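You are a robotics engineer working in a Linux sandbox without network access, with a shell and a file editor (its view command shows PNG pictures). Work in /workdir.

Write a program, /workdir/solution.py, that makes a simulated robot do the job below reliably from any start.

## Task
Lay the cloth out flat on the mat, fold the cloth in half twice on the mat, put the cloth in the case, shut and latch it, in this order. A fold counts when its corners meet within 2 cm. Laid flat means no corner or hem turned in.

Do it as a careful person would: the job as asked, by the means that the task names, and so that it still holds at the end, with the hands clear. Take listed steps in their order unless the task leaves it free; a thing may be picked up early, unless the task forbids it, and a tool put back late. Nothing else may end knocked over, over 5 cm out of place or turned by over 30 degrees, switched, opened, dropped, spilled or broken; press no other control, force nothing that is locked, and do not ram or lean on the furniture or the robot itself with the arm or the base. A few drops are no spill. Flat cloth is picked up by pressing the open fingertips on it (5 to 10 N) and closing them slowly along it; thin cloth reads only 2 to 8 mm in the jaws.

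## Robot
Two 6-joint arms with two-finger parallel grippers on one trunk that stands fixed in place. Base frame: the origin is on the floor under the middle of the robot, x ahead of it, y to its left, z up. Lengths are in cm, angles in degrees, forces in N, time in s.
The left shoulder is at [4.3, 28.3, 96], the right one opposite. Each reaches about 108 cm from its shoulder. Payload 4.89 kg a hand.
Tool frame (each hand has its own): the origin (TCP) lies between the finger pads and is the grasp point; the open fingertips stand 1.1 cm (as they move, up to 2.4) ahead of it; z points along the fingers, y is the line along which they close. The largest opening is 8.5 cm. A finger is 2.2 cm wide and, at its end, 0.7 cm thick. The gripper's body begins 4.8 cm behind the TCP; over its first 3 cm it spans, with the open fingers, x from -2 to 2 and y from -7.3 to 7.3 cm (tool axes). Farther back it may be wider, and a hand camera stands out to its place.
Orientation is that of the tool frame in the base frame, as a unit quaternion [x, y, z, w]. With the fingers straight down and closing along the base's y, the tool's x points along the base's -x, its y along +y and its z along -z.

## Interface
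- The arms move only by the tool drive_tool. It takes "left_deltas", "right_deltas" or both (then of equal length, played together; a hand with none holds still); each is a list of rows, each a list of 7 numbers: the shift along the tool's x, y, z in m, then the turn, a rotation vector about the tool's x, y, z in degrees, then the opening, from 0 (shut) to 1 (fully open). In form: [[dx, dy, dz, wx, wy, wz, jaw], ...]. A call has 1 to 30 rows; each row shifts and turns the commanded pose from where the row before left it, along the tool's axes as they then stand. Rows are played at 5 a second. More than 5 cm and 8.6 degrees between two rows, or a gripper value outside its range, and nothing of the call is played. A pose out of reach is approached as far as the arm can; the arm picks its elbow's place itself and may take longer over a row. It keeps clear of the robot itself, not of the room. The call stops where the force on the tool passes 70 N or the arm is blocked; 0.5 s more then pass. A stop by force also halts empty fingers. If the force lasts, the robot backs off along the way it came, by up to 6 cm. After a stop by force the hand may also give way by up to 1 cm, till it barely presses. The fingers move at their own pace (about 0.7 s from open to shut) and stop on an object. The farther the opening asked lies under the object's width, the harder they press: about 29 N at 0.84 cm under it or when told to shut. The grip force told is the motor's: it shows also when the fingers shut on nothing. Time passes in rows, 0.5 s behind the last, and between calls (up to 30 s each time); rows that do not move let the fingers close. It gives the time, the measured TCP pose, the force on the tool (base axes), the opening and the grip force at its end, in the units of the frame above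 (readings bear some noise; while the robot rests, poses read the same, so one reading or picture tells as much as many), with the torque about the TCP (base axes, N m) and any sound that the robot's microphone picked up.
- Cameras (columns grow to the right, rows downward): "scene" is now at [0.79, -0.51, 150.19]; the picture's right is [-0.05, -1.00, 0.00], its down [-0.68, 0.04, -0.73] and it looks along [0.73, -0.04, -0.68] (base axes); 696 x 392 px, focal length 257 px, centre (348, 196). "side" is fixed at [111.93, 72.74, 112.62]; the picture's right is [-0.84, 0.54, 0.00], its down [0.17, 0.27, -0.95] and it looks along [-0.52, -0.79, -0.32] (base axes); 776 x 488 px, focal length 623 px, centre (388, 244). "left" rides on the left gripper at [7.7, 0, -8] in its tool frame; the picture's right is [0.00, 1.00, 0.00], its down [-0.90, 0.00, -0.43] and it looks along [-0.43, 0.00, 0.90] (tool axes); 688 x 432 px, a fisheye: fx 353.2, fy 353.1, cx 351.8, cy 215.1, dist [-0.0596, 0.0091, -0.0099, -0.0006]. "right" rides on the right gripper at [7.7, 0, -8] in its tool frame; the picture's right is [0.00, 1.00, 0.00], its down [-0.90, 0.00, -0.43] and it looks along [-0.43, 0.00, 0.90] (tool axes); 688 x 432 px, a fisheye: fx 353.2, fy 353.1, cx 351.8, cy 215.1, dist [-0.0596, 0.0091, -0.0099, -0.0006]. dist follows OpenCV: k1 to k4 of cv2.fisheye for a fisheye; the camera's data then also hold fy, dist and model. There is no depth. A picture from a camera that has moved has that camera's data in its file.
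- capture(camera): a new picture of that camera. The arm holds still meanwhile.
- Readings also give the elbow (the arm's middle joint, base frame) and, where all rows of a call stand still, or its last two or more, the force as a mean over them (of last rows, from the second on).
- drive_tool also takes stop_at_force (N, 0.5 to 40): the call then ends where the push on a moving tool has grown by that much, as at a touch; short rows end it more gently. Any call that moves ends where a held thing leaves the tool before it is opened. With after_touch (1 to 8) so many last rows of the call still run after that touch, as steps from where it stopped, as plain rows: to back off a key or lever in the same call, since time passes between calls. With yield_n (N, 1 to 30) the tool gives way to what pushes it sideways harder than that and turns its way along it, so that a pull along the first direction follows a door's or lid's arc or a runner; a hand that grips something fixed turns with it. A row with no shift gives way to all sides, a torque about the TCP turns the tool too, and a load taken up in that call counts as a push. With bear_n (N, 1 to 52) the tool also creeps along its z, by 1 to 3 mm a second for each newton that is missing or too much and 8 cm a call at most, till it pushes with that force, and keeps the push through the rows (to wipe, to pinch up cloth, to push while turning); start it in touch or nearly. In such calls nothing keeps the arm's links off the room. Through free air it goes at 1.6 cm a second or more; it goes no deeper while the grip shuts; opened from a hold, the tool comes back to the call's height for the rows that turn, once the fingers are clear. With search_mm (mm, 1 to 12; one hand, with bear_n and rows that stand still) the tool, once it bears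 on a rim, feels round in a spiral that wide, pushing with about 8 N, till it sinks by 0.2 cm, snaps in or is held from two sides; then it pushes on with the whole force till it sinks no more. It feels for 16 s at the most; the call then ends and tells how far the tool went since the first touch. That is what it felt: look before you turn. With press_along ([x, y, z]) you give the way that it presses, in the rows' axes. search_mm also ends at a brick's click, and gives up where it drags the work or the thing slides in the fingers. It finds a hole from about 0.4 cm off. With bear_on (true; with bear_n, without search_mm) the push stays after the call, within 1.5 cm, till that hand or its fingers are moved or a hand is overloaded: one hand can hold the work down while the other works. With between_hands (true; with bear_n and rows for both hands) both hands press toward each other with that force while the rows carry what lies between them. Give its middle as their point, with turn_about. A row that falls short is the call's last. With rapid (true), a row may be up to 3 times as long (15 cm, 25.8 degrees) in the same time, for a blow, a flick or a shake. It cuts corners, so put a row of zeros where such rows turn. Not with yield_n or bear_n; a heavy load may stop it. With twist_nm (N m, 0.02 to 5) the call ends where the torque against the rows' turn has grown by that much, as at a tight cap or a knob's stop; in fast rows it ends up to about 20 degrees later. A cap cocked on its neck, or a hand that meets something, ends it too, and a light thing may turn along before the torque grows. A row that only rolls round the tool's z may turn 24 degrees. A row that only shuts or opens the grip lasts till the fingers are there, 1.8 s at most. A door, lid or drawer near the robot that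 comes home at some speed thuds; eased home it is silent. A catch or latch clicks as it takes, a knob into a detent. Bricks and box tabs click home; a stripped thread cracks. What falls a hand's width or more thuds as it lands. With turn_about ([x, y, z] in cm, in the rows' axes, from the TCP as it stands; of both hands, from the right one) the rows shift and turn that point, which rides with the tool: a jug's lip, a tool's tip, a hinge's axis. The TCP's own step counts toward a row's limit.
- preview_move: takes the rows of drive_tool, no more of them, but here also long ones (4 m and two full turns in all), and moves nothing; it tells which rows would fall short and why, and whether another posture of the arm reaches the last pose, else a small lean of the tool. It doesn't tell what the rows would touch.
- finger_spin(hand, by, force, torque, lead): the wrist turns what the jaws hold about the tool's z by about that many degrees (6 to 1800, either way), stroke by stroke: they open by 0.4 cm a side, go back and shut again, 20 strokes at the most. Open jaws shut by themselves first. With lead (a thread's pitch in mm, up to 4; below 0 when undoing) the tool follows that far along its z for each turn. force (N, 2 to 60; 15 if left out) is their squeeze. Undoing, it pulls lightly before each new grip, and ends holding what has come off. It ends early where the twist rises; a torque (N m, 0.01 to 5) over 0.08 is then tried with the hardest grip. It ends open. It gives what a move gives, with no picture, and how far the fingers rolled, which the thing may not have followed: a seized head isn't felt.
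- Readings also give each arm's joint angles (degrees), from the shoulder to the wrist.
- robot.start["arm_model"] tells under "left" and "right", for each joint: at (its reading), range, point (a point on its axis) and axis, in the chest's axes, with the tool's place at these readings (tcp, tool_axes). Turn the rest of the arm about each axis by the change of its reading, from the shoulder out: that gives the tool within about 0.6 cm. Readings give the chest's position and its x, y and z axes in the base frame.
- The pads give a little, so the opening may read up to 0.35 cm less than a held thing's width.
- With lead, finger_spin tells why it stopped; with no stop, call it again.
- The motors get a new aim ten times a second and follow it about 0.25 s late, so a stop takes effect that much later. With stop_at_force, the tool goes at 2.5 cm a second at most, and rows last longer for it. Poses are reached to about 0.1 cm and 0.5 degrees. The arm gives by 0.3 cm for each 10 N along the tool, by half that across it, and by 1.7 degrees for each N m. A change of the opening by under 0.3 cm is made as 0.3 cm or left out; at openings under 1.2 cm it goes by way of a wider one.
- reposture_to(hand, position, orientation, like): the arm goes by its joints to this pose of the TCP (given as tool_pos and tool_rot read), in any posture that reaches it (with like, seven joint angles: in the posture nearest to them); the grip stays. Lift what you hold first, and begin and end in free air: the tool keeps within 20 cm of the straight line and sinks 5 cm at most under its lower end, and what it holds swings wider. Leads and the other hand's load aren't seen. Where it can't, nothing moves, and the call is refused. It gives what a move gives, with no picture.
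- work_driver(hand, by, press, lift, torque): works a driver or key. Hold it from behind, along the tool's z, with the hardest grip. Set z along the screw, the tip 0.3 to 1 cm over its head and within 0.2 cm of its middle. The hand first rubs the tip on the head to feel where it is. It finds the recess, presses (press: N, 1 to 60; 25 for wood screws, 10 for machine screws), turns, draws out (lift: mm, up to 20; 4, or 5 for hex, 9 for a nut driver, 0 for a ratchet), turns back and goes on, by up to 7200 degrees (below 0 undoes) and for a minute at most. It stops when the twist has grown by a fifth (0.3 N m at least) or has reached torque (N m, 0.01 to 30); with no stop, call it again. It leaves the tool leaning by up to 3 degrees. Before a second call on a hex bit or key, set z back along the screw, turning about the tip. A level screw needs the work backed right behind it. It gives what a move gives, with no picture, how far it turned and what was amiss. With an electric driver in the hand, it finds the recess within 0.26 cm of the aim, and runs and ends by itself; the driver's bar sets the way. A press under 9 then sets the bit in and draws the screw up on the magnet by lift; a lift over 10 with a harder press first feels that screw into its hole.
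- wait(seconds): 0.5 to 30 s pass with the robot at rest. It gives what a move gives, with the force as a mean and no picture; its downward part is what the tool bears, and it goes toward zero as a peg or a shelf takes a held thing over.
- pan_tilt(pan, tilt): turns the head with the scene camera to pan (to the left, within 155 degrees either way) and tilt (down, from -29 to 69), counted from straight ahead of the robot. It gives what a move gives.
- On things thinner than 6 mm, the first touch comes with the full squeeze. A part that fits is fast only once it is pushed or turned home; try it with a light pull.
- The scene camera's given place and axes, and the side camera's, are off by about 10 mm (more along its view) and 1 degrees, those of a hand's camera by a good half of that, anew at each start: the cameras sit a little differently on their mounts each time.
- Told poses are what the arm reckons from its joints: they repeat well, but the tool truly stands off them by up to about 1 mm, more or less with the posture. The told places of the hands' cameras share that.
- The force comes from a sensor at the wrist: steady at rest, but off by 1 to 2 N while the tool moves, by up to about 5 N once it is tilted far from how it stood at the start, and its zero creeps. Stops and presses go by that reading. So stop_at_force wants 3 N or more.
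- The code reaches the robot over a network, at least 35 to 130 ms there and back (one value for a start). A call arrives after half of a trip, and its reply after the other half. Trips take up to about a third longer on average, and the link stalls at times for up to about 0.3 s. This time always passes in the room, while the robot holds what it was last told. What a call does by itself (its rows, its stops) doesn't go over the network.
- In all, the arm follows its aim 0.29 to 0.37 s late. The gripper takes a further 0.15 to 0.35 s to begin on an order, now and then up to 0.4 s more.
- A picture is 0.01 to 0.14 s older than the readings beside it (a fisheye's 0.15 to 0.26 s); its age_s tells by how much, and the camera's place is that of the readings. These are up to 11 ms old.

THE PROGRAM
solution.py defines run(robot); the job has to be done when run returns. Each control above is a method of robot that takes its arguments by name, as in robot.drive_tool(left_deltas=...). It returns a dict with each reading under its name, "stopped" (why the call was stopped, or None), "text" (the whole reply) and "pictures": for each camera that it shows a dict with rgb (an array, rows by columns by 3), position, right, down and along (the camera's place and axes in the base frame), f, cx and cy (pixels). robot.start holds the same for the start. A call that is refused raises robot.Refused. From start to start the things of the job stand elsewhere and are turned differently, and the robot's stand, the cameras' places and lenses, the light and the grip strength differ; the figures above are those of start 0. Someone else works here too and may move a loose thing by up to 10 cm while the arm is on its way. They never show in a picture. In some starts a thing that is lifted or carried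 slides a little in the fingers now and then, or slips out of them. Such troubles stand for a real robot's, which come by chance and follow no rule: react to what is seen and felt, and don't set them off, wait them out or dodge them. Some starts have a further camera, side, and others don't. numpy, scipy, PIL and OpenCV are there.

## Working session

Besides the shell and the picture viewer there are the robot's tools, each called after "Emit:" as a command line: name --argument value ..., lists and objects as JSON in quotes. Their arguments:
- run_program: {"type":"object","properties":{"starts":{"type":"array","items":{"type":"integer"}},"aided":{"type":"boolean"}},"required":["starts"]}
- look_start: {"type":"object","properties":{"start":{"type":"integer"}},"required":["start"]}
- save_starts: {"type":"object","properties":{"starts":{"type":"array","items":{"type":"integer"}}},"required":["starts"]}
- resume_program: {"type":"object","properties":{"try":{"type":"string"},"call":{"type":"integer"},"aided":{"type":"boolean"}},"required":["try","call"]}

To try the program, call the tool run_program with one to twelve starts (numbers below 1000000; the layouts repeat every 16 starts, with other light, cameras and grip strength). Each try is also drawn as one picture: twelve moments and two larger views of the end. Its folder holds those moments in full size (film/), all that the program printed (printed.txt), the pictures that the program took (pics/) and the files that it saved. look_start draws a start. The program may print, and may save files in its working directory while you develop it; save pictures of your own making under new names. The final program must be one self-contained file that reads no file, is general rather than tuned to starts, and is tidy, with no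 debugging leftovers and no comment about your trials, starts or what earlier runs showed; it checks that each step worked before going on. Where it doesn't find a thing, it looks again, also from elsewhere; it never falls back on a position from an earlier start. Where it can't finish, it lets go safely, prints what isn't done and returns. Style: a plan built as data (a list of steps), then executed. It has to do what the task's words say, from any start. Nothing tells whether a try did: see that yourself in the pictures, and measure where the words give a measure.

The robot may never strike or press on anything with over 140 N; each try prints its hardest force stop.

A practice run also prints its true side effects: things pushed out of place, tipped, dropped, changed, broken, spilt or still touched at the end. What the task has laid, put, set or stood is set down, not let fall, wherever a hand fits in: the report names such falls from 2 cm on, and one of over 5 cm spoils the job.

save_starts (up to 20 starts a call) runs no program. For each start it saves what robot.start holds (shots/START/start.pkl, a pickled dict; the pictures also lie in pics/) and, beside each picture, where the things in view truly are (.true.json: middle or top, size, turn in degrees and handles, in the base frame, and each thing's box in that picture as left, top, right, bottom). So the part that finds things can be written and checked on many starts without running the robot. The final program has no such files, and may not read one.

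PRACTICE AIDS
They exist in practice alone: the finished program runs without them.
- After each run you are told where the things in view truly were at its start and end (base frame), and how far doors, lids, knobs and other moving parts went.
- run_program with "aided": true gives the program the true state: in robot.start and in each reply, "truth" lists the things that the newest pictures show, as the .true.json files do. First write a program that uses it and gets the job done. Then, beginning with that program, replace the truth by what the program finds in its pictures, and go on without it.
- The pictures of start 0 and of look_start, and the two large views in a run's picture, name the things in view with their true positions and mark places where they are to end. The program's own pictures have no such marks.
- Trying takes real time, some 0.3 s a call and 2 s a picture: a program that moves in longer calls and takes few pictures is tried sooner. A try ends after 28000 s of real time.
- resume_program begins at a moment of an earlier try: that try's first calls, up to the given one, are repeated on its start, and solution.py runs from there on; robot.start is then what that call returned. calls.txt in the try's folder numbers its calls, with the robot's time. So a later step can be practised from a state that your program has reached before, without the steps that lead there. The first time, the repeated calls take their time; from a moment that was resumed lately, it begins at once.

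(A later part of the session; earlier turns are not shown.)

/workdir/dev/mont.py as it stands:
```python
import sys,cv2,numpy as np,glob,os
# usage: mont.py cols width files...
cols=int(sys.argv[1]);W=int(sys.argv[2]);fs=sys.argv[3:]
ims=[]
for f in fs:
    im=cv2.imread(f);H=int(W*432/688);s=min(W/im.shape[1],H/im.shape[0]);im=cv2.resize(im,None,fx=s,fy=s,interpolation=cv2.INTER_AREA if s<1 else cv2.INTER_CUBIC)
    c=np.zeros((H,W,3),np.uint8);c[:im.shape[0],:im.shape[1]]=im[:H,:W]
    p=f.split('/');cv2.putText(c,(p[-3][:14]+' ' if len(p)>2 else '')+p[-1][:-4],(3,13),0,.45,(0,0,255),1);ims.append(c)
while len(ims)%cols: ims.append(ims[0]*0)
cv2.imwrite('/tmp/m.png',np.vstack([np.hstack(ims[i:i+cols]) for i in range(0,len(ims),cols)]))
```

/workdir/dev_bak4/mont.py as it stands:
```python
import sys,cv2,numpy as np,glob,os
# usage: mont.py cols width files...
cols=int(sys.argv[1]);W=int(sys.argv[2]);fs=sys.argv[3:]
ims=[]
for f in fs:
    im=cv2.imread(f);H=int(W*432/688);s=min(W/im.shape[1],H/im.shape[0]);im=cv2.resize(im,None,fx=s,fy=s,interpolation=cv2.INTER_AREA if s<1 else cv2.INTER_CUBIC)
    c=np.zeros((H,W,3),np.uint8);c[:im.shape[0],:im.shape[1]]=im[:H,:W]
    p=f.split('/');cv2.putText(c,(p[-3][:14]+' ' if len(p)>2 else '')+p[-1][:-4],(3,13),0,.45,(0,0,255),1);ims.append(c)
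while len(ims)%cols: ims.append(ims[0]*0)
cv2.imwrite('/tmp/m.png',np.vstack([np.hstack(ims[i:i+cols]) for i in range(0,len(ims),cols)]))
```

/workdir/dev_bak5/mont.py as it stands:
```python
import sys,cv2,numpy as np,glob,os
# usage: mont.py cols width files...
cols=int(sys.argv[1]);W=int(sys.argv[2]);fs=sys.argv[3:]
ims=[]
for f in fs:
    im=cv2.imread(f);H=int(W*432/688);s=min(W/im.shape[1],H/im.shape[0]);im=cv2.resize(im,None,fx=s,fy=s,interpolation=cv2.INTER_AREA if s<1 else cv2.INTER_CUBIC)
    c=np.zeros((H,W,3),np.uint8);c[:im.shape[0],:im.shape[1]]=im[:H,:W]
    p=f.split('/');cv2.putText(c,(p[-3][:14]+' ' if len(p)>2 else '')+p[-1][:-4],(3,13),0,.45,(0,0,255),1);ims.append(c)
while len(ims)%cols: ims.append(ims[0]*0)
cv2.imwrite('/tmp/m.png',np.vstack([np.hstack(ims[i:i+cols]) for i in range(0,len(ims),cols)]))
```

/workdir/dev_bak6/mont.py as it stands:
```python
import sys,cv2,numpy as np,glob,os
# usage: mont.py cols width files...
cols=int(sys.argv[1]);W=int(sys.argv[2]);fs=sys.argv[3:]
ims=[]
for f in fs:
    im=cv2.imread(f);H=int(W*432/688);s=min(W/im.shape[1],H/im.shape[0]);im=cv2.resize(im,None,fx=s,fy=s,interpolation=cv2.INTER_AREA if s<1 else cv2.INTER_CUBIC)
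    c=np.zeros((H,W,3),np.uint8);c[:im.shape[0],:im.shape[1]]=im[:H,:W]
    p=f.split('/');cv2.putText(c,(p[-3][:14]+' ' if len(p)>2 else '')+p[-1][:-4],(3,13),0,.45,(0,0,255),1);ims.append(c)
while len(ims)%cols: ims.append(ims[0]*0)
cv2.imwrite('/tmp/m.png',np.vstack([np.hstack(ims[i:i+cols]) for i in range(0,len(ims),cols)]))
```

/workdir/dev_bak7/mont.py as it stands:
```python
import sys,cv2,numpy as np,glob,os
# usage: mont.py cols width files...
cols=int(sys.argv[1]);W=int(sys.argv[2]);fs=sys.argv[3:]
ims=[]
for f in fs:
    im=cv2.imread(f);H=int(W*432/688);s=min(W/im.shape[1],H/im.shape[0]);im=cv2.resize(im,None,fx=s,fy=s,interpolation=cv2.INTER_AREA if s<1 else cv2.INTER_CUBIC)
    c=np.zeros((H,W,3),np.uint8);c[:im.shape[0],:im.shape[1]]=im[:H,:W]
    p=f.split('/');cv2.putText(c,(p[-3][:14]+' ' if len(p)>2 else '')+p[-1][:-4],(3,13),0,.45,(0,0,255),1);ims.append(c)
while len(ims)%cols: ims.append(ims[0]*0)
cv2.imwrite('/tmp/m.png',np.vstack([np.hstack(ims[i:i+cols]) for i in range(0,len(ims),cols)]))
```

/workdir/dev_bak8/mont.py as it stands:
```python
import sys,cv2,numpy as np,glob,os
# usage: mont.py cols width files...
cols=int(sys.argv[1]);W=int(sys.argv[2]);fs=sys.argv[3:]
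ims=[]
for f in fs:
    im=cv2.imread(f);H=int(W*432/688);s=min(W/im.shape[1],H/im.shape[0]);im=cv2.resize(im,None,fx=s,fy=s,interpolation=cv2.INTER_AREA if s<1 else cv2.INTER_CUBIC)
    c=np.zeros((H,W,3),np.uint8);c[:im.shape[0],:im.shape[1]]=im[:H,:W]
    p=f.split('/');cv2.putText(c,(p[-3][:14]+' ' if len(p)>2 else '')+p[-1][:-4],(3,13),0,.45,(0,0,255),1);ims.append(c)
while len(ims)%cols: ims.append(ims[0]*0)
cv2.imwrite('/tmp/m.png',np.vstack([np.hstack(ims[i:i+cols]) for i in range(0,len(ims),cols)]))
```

View /tmp/m.png

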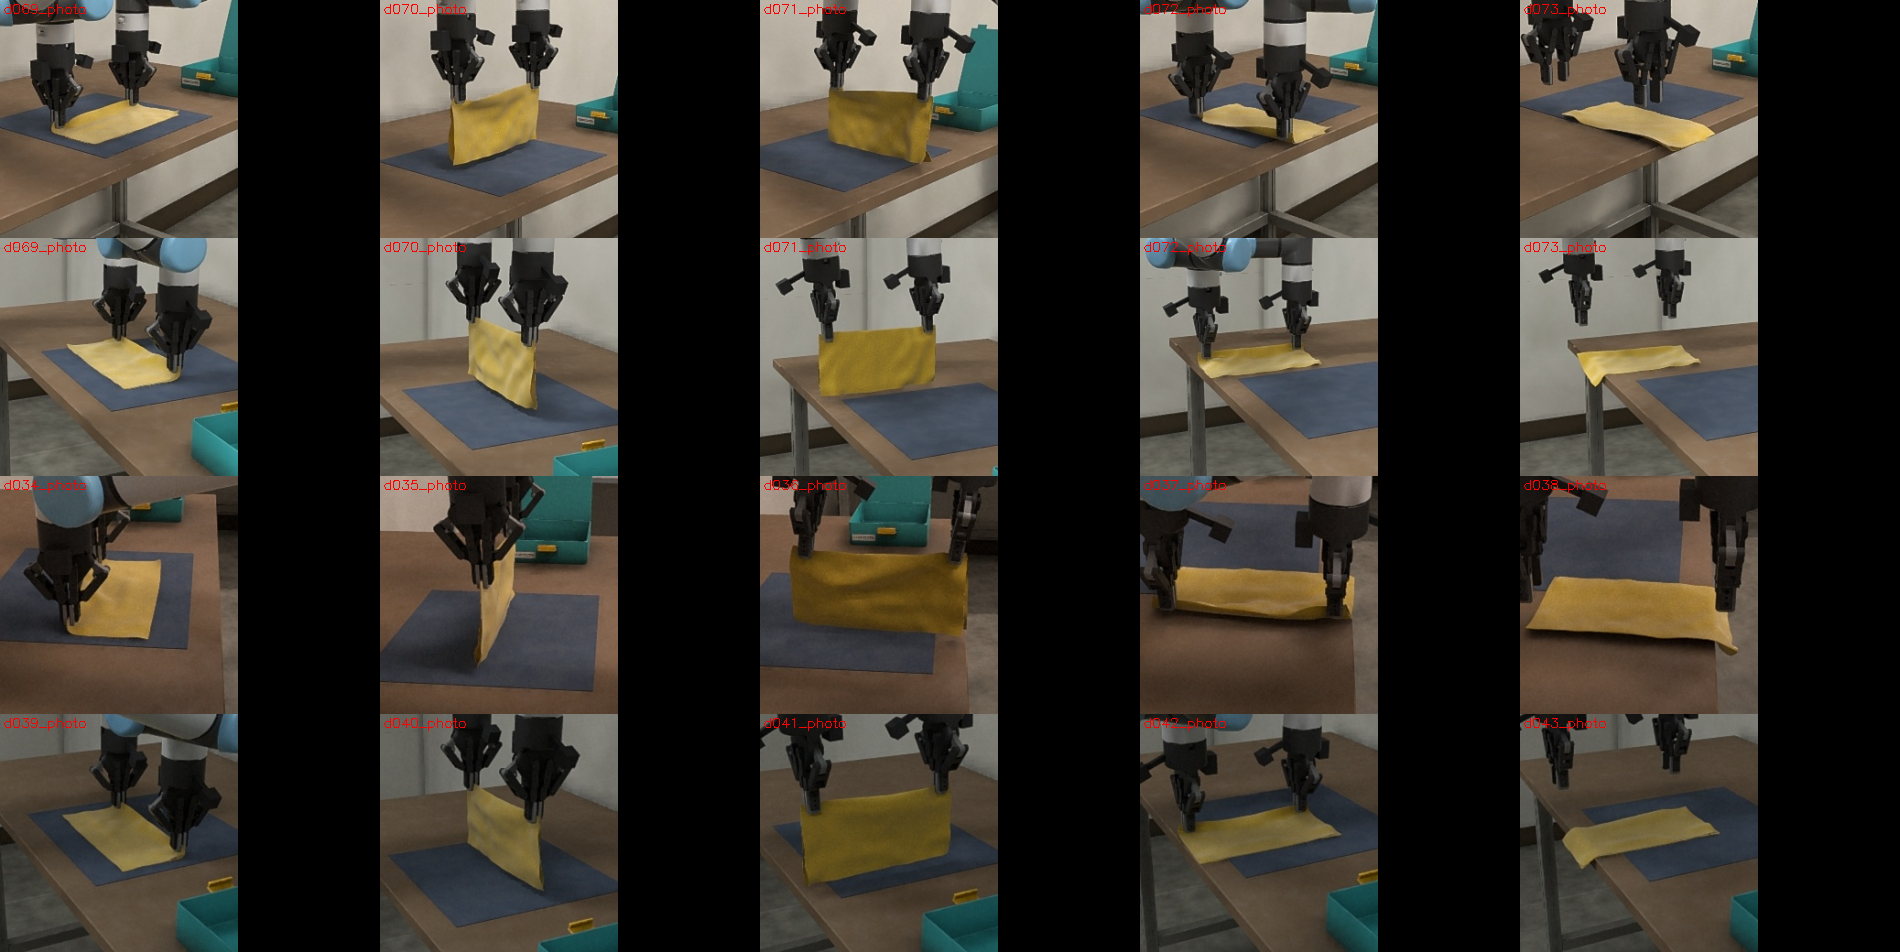

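```bash
cd /workdir; for s in 85 81; do echo == $s; grep -v "  view\|drive\|landed\|halves" runs/102_start$s/log.txt | grep -A16 "TRUE cloth face" | cut -c1-190 | tail -34; done
```

```text
== 85
--
[455 970s] TRUE cloth face [[87.4, 8.6, 75.2], [60.2, 9.6, 75.7], [60.8, 9.3, 75.3], [88.3, 9.1, 74.7]] top 75.7 d01,12,23,30,02,13=[27.2  0.8 27.5  1.1 26.6 28.1] open 0.53
[459 978s]   saved d076_photo
[459 978s] TRUE cloth hanging [[66.7, -11.7, 77.1], [67.2, -10.9, 104.4], [67.0, -11.1, 103.9], [66.5, -11.2, 76.5]] top 104.4 d01,12,23,30,02,13=[27.3  0.6 27.4  0.8 26.8 27.9] open 0.05
[459 978s] hand z 101.89831936064718
[464 986s] TRUE cloth half laid [[74.3, -12.7, 74.3], [83.1, -10.8, 86.0], [83.2, -11.0, 85.5], [73.8, -12.3, 74.5]] top 86.0 d01,12,23,30,02,13=[14.8  0.5 14.5  0.7 14.4 14.9] open 0.30
[464 986s] ends [ 72.82   1.02  73.62 -12.08] [array([83.56,  1.29, 83.52]), array([83.52, -9.18, 83.53])]
[464 986s]   saved d077_hemboth
[465 990s] TRUE cloth over [[74.3, -12.7, 74.3], [73.9, -12.1, 77.2], [74.4, -12.3, 76.8], [73.5, -12.2, 74.6]] top 77.2 d01,12,23,30,02,13=[3.  0.7 2.4 1.  2.5 2.6] open 0.26
[465 990s] hands [array([75.13,  0.21, 75.61]), array([ 75.78, -10.33,  75.6 ])]
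[468 994s]   saved d078_photo
[468 994s] TRUE cloth laid [[74.3, -12.7, 74.3], [71.2, -12.3, 75.4], [70.4, -12.3, 74.7], [70.2, -12.1, 74.3]] top 76.1 d01,12,23,30,02,13=[3.3 1.1 0.5 4.1 3.9 1.5] open 0.28
[472 1000s] TRUE cloth look [[74.3, -12.7, 74.3], [71.2, -12.3, 75.4], [70.4, -12.3, 74.7], [70.2, -12.1, 74.3]] top 76.1 d01,12,23,30,02,13=[3.3 1.1 0.5 4.1 3.9 1.5] open 0.28
[472 1000s] area 207
[472 1000s]   saved d079_look
[472 1000s] folded? [0.19 0.42 1.86 0.11] gaps [0.08 0.16 1.63 0.32] out 0.4 area 0.277
[472 1000s] SPREAD 1.9 d01,12,23,30,02,13=[3.3 1.1 0.5 4.1 3.9 1.5] open 0.28
[472 1000s] STEP put the cloth in the case
--
[501 1066s] TRUE cloth face [[74.9, 8.1, 74.3], [72.4, 6.6, 75.2], [72.8, 5.7, 74.8], [73.8, 5.5, 74.3]] top 77.0 d01,12,23,30,02,13=[3.1 1.1 1.1 2.8 3.2 2. ] open 0.26
[503 1071s] TRUE cloth hanging [[72.6, 8.9, 77.4], [74.8, 7.2, 79.9], [73.2, 6.1, 79.4], [72.3, 6.7, 78.0]] top 92.9 d01,12,23,30,02,13=[3.7 2.  1.8 2.3 3.5 3.2] open 0.08
[504 1071s]   saved d084_photo
[507 1078s] in place? 0.79 219
[509 1083s]   saved d085_photo
[509 1083s] TRUE cloth over the wall [[93.6, -42.0, 76.3], [91.5, -40.4, 77.2], [91.8, -38.9, 77.1], [92.9, -39.6, 76.3]] top 86.1 d01,12,23,30,02,13=[2.8 1.5 1.5 2.5 3.7 1.8] open 0.20
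[511 1086s]   saved d086_photo
[511 1086s] TRUE cloth set down [[89.8, -41.3, 75.2], [87.2, -39.2, 74.5], [87.4, -38.1, 74.5], [88.9, -38.8, 75.4]] top 78.6 d01,12,23,30,02,13=[3.4 1.1 1.9 2.7 4.1 2. ] open 0.25
[514 1090s]   saved d087_photo
[520 1097s] TRUE cloth stowed [[89.8, -41.3, 75.2], [87.2, -39.2, 74.5], [87.4, -38.1, 74.5], [88.9, -38.8, 75.4]] top 76.4 d01,12,23,30,02,13=[3.4 1.1 1.9 2.7 4.1 2. ] open 0.28
[520 1097s]   saved d088_stowed
[520 1097s] folded? [ 2.9   1.39  0.08 -0.61] gaps [0.38 1.05 0.61 0.13] out 0.54 area 0.286
[520 1097s] TROUBLE the cloth has come unfolded in the case
[521 1101s] STEP lay the cloth out flat
[521 1101s] TIME LIMIT
== 81
[326 682s] area 206
[326 682s]   saved d046_look
[326 682s] folded? [0.41 0.5  0.95 0.02] gaps [0.49 0.15 0.26 1.02] out 0.25 area 0.27
[326 682s] SPREAD 2.31 d01,12,23,30,02,13=[2.2 2.3 0.5 0.5 0.9 2. ] open 0.27
[326 682s] TROUBLE the corners do not meet on the mat
--
[471 999s] TRUE cloth face [[73.1, 8.5, 75.7], [73.5, -10.3, 76.1], [55.4, -13.3, 75.2], [55.7, 12.0, 75.0]] top 77.1 d01,12,23,30,02,13=[18.8 18.4 25.3 17.8 28.1 28.6] open 0.74
[474 1007s] STRETCHED 23.9 0.16 0.16
[475 1007s]   saved d069_photo
[482 1022s] TRUE cloth look [[93.2, 12.8, 74.5], [90.4, -13.3, 75.9], [64.8, -13.3, 74.7], [65.6, 13.6, 74.7]] top 76.6 d01,12,23,30,02,13=[26.3 25.6 26.9 27.6 38.6 36.6] open 0.98
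[482 1022s] area 758
[482 1022s]   saved d070_look
[482 1022s] flat? [27.24 27.02 27.86 27.69] [39.28 38.36] gaps [0.32 0.29 1.63 0.17] hem 1.06 over -1.5
[482 1022s] hem? [ 65.68  14.25  65.2  -13.37] 27.6 bulge 0.3
[482 1022s] CHOOSE ['opened', 'opened', 'toward'] 1.0 True 1
[493 1044s] TRUE cloth look [[93.5, 12.4, 74.4], [93.2, -14.9, 74.3], [65.8, -14.0, 74.6], [66.2, 12.9, 74.7]] top 75.2 d01,12,23,30,02,13=[27.3 27.4 26.9 27.3 38.3 38.8] open 0.99
[493 1044s] area 761
[493 1044s]   saved d071_look
[493 1044s] flat? [26.93 27.67 27.93 27.35] [39.59 38.09] gaps [0.25 0.21 1.   0.05] hem 0.84 over -2.3
[493 1044s] hem? [ 66.25  13.48  65.99 -13.98] 27.5 bulge 0.2
[493 1044s] CHOOSE ['opened', 'opened', 'toward', 'ironed'] 1.0 True 1
[502 1061s]   saved d072_brink
[502 1061s]   saved d073_brink
--
[506 1069s] TRUE cloth face [[83.0, 13.1, 74.4], [83.0, -14.1, 74.3], [55.6, -13.4, 75.1], [55.5, 13.0, 75.2]] top 75.2 d01,12,23,30,02,13=[27.2 27.4 26.4 27.5 38.1 38.6] open 1.00
[509 1076s] STRETCHED 24.7 0.16 0.16
[510 1076s]   saved d075_photo
[517 1091s] TRUE cloth look [[92.7, 13.4, 74.5], [92.4, -13.8, 74.3], [65.0, -13.7, 74.6], [65.0, 13.6, 74.5]] top 75.2 d01,12,23,30,02,13=[27.2 27.4 27.3 27.7 38.8 38.7] open 1.00
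[517 1091s] area 768
[517 1091s]   saved d076_look
[517 1091s] flat? [27.24 27.52 27.8  27.73] [39.49 38.49] gaps [0.41 0.31 0.97 0.01] hem 0.78 over -1.4
[517 1091s] hem? [ 65.15  14.06  65.3  -13.69] 27.8 bulge 0.3
[517 1091s] CHOOSE ['opened', 'opened', 'toward', 'ironed', 'toward'] 1.01 True 1
[520 1101s] TIME LIMIT
```

```bash
cd /workdir/runs; python3 ../dev/mont.py 2 900 102_start81/d071_look.jpg 102_start81/d076_look.jpg 102_start85/d079_look.jpg 102_start81/d046_look.jpg; cat ../dev/p3_vision.py | head -220
```

```text
# ---------------------------------------------------------------- pictures

UNSEEN, OTHER_THING, TABLE, MAT, YELLOW, TEAL = range(6)


def chroma(rgb):
    """Red and blue against green as log ratios, and the brightness."""
    light = cv2.GaussianBlur(np.asarray(rgb, np.float32), (0, 0), 0.8) + 6
    ratios = np.log(light[..., ::2] / light[..., 1:2])
    return ratios, light.max(axis=2)


def colour_cast(view):
    """How a camera tints the brown table top."""
    ratios, brightness = chroma(view.picture["rgb"])
    top = Grid((92, 0), (56, 100), 1.0)
    samples = view.from_above(top, TABLE_GUESS, ratios)[view.from_above(top, TABLE_GUESS, brightness) > 35]
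    samples = samples[(samples[:, 1] > -0.6) & (samples[:, 0] - samples[:, 1] > 0.1) & (samples[:, 0] > -0.1)]
    if len(samples) < 300:
        return None
    centre = np.median(samples, axis=0)
    for _ in range(3):
        gaps = np.linalg.norm(samples - centre, axis=1)
        centre = np.median(samples[gaps <= np.median(gaps)], axis=0)
    return centre - (0.19, -0.23)


def classify(rgb, cast):
    ratios, brightness = chroma(rgb)
    red, blue = np.moveaxis(ratios - cast, 2, 0)
    kinds = np.full(red.shape, OTHER_THING, np.uint8)
    lit = brightness > 28
    kinds[lit & (red - blue > 0.18) & (red > 0.06)] = TABLE
    kinds[lit & (blue - red > 0.12) & (blue > 0.06)] = MAT
    kinds[lit & (red < -0.42) & (blue < 0.14)] = TEAL
    kinds[lit & (blue < -0.45) & (red > -0.15) & (red < 0.1 - 0.45 * blue)] = YELLOW
    kinds[(kinds == TABLE) & ~thick(kinds == TABLE, 3)] = OTHER_THING    # streaks of sheen on the cloth
    return kinds


def grown(mask, cells):
    disc = cv2.getStructuringElement(cv2.MORPH_ELLIPSE, (2 * cells + 1,) * 2)
    return cv2.dilate(mask.astype(np.uint8), disc) > 0


def thick(mask, cells):
    """The mask without its thin streaks."""
    return grown(~grown(~mask, cells), cells)


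def largest_patch(mask):
    count, labels, stats, _ = cv2.connectedComponentsWithStats(mask.astype(np.uint8))
    if count < 2:
        return np.zeros(mask.shape, bool)
    return labels == 1 + np.argmax(stats[1:, cv2.CC_STAT_AREA])


def outline(mask):
    """The outer boundary of the largest patch, as (row, column) pairs."""
    contours, _ = cv2.findContours(mask.astype(np.uint8), cv2.RETR_EXTERNAL, cv2.CHAIN_APPROX_NONE)
    if not contours:
        return np.zeros((0, 2), int)
    return max(contours, key=cv2.contourArea)[:, 0, ::-1]


class Grid:
    """A window of square cells on the table; rows run along x and columns along y."""

    def __init__(self, centre, size, cell):
        self.cell = cell
        self.origin = np.asarray(centre[:2]) - np.asarray(size) / 2
        shape = np.round(np.broadcast_to(size, 2) / cell).astype(int)
        self.points = self.place(np.moveaxis(np.indices(shape), 0, 2))

    def place(self, cells):
        return self.origin + np.asarray(cells) * self.cell

    def at_level(self, z):
        return np.dstack([self.points, np.full(self.points.shape[:2], z)])


class DrapedGrid(Grid):
    """A grid that droops over the table's near edge as the cloth does."""

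    RADIUS = 1.6

    def __init__(self, job, centre, size, cell):
        super().__init__(centre, size, cell)
        over = np.maximum(job.brink - job.mat.local(self.points)[..., 0], 0)
        bend = np.minimum(over / self.RADIUS, np.pi / 2)
        back, down = over - self.RADIUS * np.sin(bend), over + self.RADIUS * (1 - np.cos(bend) - bend)
        self.droop = np.dstack([back[..., None] * heading(job.mat.yaw), -down])

    def at_level(self, z):
        return super().at_level(z) + self.droop


class View:
    """A picture, with the kind of thing in each pixel and the camera's corrected place."""

    def __init__(self, camera, picture, tool_axes=None):
        self.camera, self.picture, self.tool_axes = camera, picture, tool_axes
        self.kinds = None
        self.focal = np.array([picture["f"], picture.get("fy", picture["f"])])
        self.middle = np.array([picture["cx"], picture["cy"]])
        self.fisheye = np.array(picture["dist"]) if picture.get("model") == "fisheye" else None
        self.mount(np.zeros(6))

    def mount(self, error):
        """Correct for a hand camera's shift and turn on its mount."""
        self.position = np.array(self.picture["position"], float)
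        self.axes = np.column_stack([self.picture[name] for name in ("right", "down", "along")])
        if self.tool_axes is not None:
            self.position += self.tool_axes @ error[:3]
            self.axes = self.axes @ Rotation.from_rotvec(error[3:], degrees=True).as_matrix()

    def pixels(self, points):
        local = (points - self.position) @ self.axes
        radius = np.maximum(np.linalg.norm(local[..., :2], axis=-1), 1e-9)
        angle = np.minimum(np.arctan2(radius, local[..., 2]), 1.25)
        if self.fisheye is None:
            reach = np.tan(angle)
        else:
            reach = angle * np.polyval([*self.fisheye[::-1], 1], angle ** 2)
        return self.middle + self.focal * local[..., :2] * (reach / radius)[..., None]

    def rays(self, pixels):
        flat = (np.asarray(pixels, float) - self.middle) / self.focal
        if self.fisheye is not None:
            flat = cv2.fisheye.undistortPoints(flat[None], np.eye(3), self.fisheye)[0]
        return np.column_stack([flat, np.ones(len(flat))]) @ self.axes.T

    def shadow(self, rays, z):
        """Where rays from the camera meet the level z."""
        return self.position[:2] + rays[:, :2] * ((z - self.position[2]) / rays[:, 2])[:, None]

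    def from_above(self, grid, z, layer=None):
        """What the camera sees in each cell of a grid at level z."""
        where = self.pixels(grid.at_level(z)).astype(np.float32)
        return cv2.remap(self.kinds if layer is None else layer, where, None, cv2.INTER_NEAREST)


class Eyes:
    """The cameras, with what has been learnt of their tint and their mounts."""

    def __init__(self, robot, hands):
        self.robot, self.hands = robot, hands
        self.cast = {}
        self.error = {camera: np.zeros(6) for camera in (*HANDS, "scene")}

    def look(self, *cameras):
        self.hands.wait()
        views = []
        for camera in cameras:
            picture = self.robot.capture(camera=camera)["pictures"][camera]
            view = View(camera, picture, self.hands.frame(camera)[1] if camera in HANDS else None)
            view.mount(self.error[camera])
            if self.cast.get(camera) is None:
                self.cast[camera] = colour_cast(view)
            view.kinds = classify(picture["rgb"], 0 if self.cast[camera] is None else self.cast[camera])
            DBG.view(view)  #DBG
            views.append(view)
        return views


# ---------------------------------------------------------------- the mat

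MAT_THICKNESS = 0.2


@dataclass
class Mat:
    centre: np.ndarray
    yaw: float
    size: np.ndarray
    z: float

    def local(self, points):
        ahead = heading(self.yaw)
        return (points - self.centre) @ np.column_stack([ahead, across(ahead)])

    def place(self, x, y):
        ahead = heading(self.yaw)
        return self.centre + x * ahead + y * across(ahead)

    def overhang(self, points):
        return (np.abs(self.local(points)) - self.size / 2).max(axis=-1)


def spot_mat(view):
    """The mat's rough place in the head camera's picture, or None."""
    grid = Grid((88, 0), (70, 160), 0.5)
    blue = view.from_above(grid, TABLE_GUESS) == MAT
    blue = largest_patch(cv2.morphologyEx(blue.astype(np.uint8), cv2.MORPH_OPEN, np.ones((5, 5))))
    if blue.sum() * grid.cell ** 2 < 350:
        return None
    centre, size, yaw = cv2.minAreaRect(grid.points[blue].astype(np.float32))
    return Mat(np.array(centre), wrap(yaw, 90), np.full(2, max(size)), TABLE_GUESS)


def mat_edge_pixels(view, mat):
    """Pixels on the boundary between the mat and the bare table."""
    ratios, _ = chroma(view.picture["rgb"])
    blueness = ratios[..., 1] - ratios[..., 0]
    is_mat, is_table = view.kinds == MAT, view.kinds == TABLE
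    if not is_mat.any() or not is_table.any():
        return np.zeros((0, 2))
    level = (np.median(blueness[is_mat]) + np.median(blueness[is_table])) / 2
    bluer = blueness > level
    solid = [~grown(~mask, 2) for mask in (is_mat, is_table, view.kinds == OTHER_THING)]
    edge = bluer & grown(~bluer, 1) & grown(solid[0], 5) & grown(solid[1], 6)
    edge &= ~grown(solid[2] | (view.kinds >= YELLOW), 6)
    pixels = np.argwhere(edge)[::3, ::-1].astype(float)
    if len(pixels):
        pixels = pixels[np.abs(mat.overhang(view.shadow(view.rays(pixels), mat.z))) < 6]
    return pixels


def calibrate(views, mat):
    """Fit the mat and both hand cameras' mount errors to the mat's edges in many views."""
```

View /tmp/m.png

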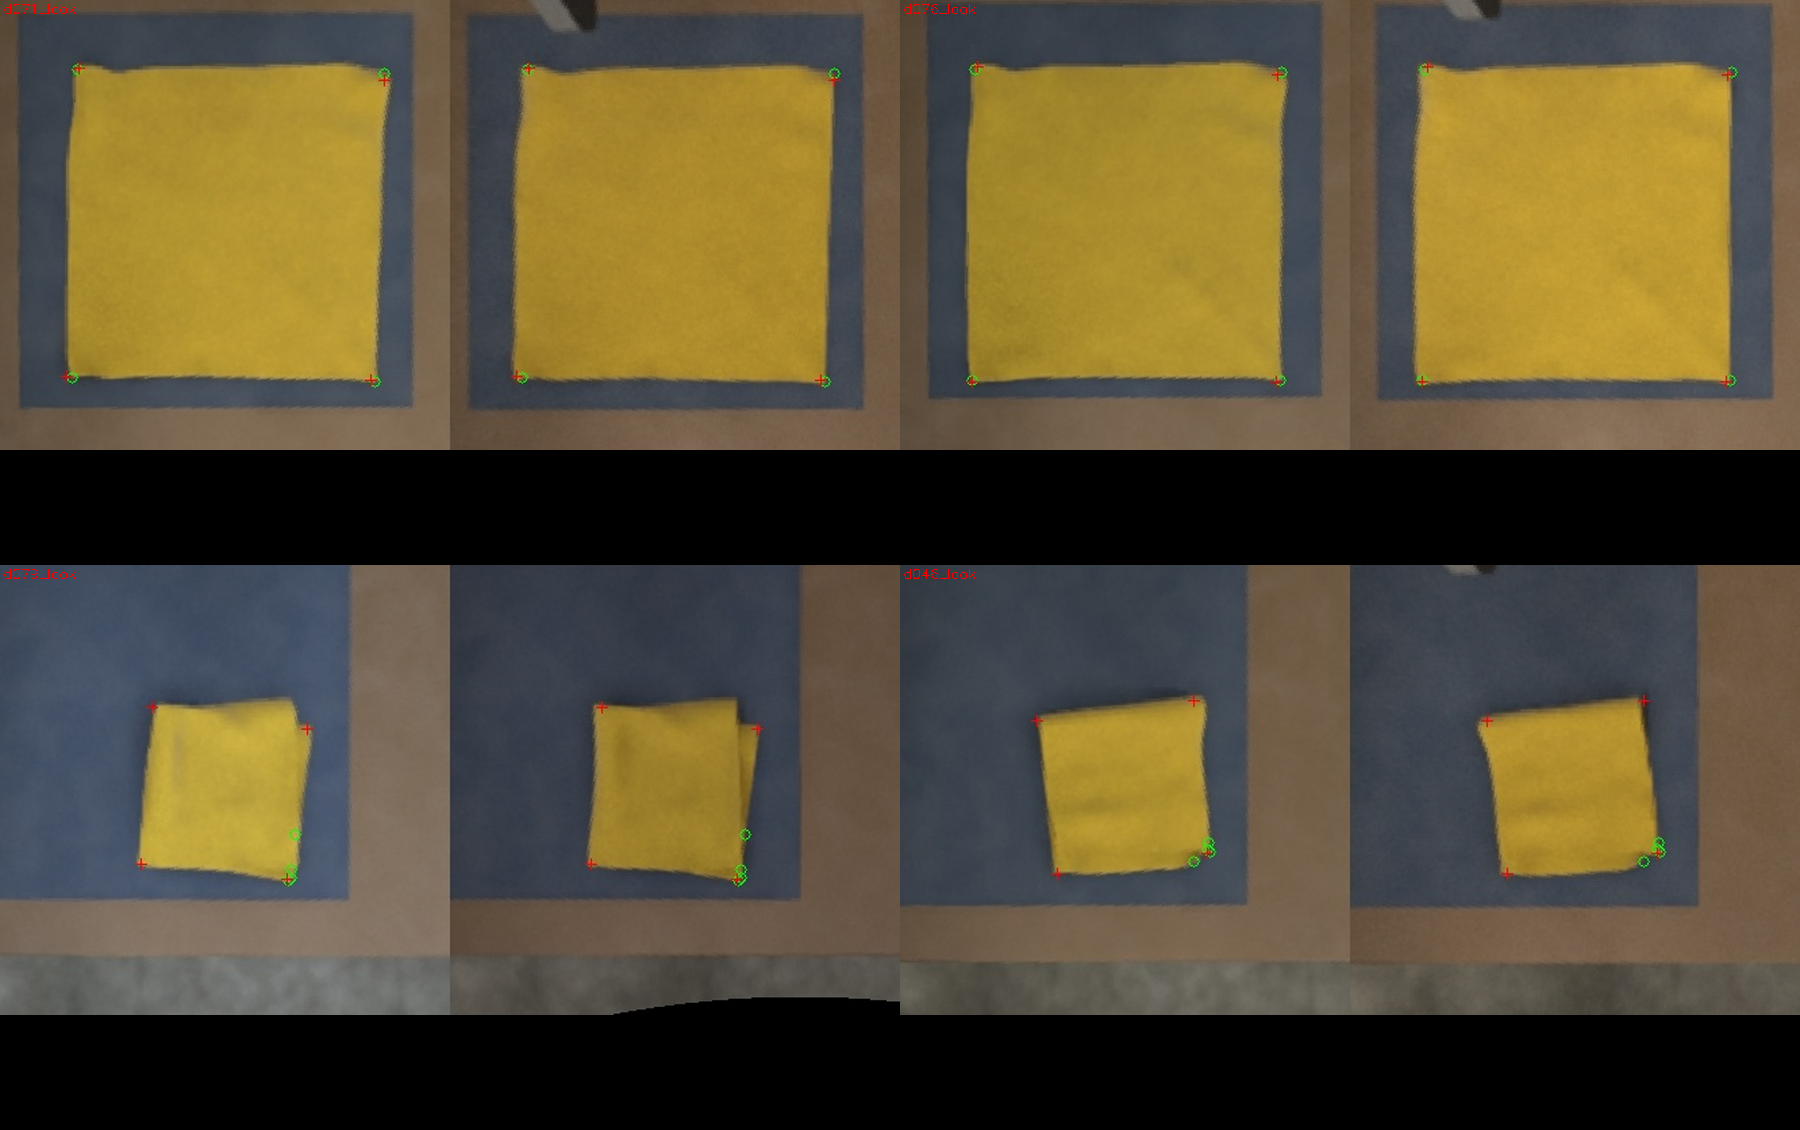

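```bash
cd /workdir; grep -v "  view\|drive\|landed" runs/102_start88/log.txt | grep -B12 -A3 "no longer" | cut -c1-200 | tail -24; echo; grep -v "  view\|drive\|landed" runs/102_start87/log.txt | grep -B9 -A2 "do not meet" | cut -c1-200; grep "TRUE cloth look\|SPREAD" runs/102_start87/log.txt | grep -B1 SPREAD | cut -c1-150
```

```text
[350 733s]   saved d043_look
[350 733s] flat? [27.03 27.39 27.11 27.49] [38.47 38.62] gaps [0.14 0.38 0.15 0.26] hem 0.34 over -1.5
[350 733s] STEP fold the cloth once
[354 739s]   halves left 13.49 13.72 [0.   0.04]
[354 739s]   saved d044_middle
[354 739s]   halves right 13.74 13.6 [-0.01 -0.11]
[354 739s]   saved d045_middle
[358 756s] GRIP [('left', 0, 4.3, array([80.7,  6.6]), 0.2, True), ('right', 0, 4.3, array([ 79. , -16.9]), 0.2, True)]
[358 756s] TRUE cloth pinched [[90.7, -19.8, 74.5], [68.2, -17.1, 74.9], [68.8, 10.3, 74.3], [92.6, 7.6, 74.3]] top 76.7 d01,12,23,30,02,13=[22.7 27.4 24.  27.5 37.2 34.7] open 0.86
[361 756s]   saved d046_pinched
[361 756s]   halves after left [80.61  6.61] [array([11.58, 11.75]), array([11.5 , 12.03])]
[361 756s]   saved d047_pinched
[361 756s] the cloth is no longer where it was
[361 756s] TROUBLE the cloth is no longer where it was
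[365 768s] STEP lay the cloth out flat
[373 778s] TRUE cloth look [[81.3, -13.6, 74.3], [78.5, -12.6, 74.3], [80.5, 14.6, 74.1], [81.8, 13.3, 74.3]] top 76.4 d01,12,23,30,02,13=[ 3.  27.3  1.8 26.9 28.2 26.1] open 0.39
[373 778s] area 286

[461 966s] TRUE cloth over [[69.3, -15.5, 75.0], [70.0, -12.8, 77.5], [69.8, -15.3, 77.4], [69.5, -15.3, 74.8]] top 78.0 d01,12,23,30,02,13=[3.7 2.5 2.6 0.3 2.5 3.7] open 0.26
[461 966s] hands [array([73.32, -4.8 , 75.87]), array([ 71.85, -14.1 ,  75.81])]
[464 970s]   saved d079_photo
[464 970s] TRUE cloth laid [[69.3, -15.5, 74.9], [69.0, -12.9, 75.0], [69.4, -15.4, 75.0], [69.4, -15.4, 74.8]] top 76.2 d01,12,23,30,02,13=[2.6 2.5 0.2 0.2 0.2 2.5] open 0.27
[468 976s] TRUE cloth look [[69.3, -15.5, 74.9], [69.0, -12.9, 75.0], [69.4, -15.4, 75.0], [69.4, -15.4, 74.8]] top 76.2 d01,12,23,30,02,13=[2.6 2.5 0.2 0.2 0.2 2.5] open 0.27
[468 976s] area 198
[468 976s]   saved d080_look
[468 976s] folded? [ 0.    0.77  0.52 -0.03] gaps [0.14 0.28 0.16 0.61] out 0.32 area 0.266
[468 976s] SPREAD 1.54 d01,12,23,30,02,13=[2.6 2.5 0.2 0.2 0.2 2.5] open 0.27
[468 976s] TROUBLE the corners do not meet on the mat
[470 984s] STEP lay the cloth out flat
[470 984s] flat? [13.64 14.4  14.15 13.6 ] [19.65 19.79] gaps [0.14 0.28 0.16 0.61] hem 0.49 over 0.7
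[259 538s] TRUE cloth look [[68.1, -17.3, 74.3], [68.6, -17.2, 74.3], [68.5, -17.7, 74.6], [68.3, -17.0, 74.6]] top 75.8 d01,12,23,30,02,13=[0.5 0.6 0
[259 538s] SPREAD 1.07 d01,12,23,30,02,13=[0.5 0.6 0.7 0.5 0.6 0.5] open 0.27
--
[468 976s] TRUE cloth look [[69.3, -15.5, 74.9], [69.0, -12.9, 75.0], [69.4, -15.4, 75.0], [69.4, -15.4, 74.8]] top 76.2 d01,12,23,30,02,13=[2.6 2.5 0
[468 976s] SPREAD 1.54 d01,12,23,30,02,13=[2.6 2.5 0.2 0.2 0.2 2.5] open 0.27
```

```bash
cd /workdir/runs; python3 ../dev/mont.py 4 480 102_start88/d04[4-7]*.jpg
```

```text
(no output)
```

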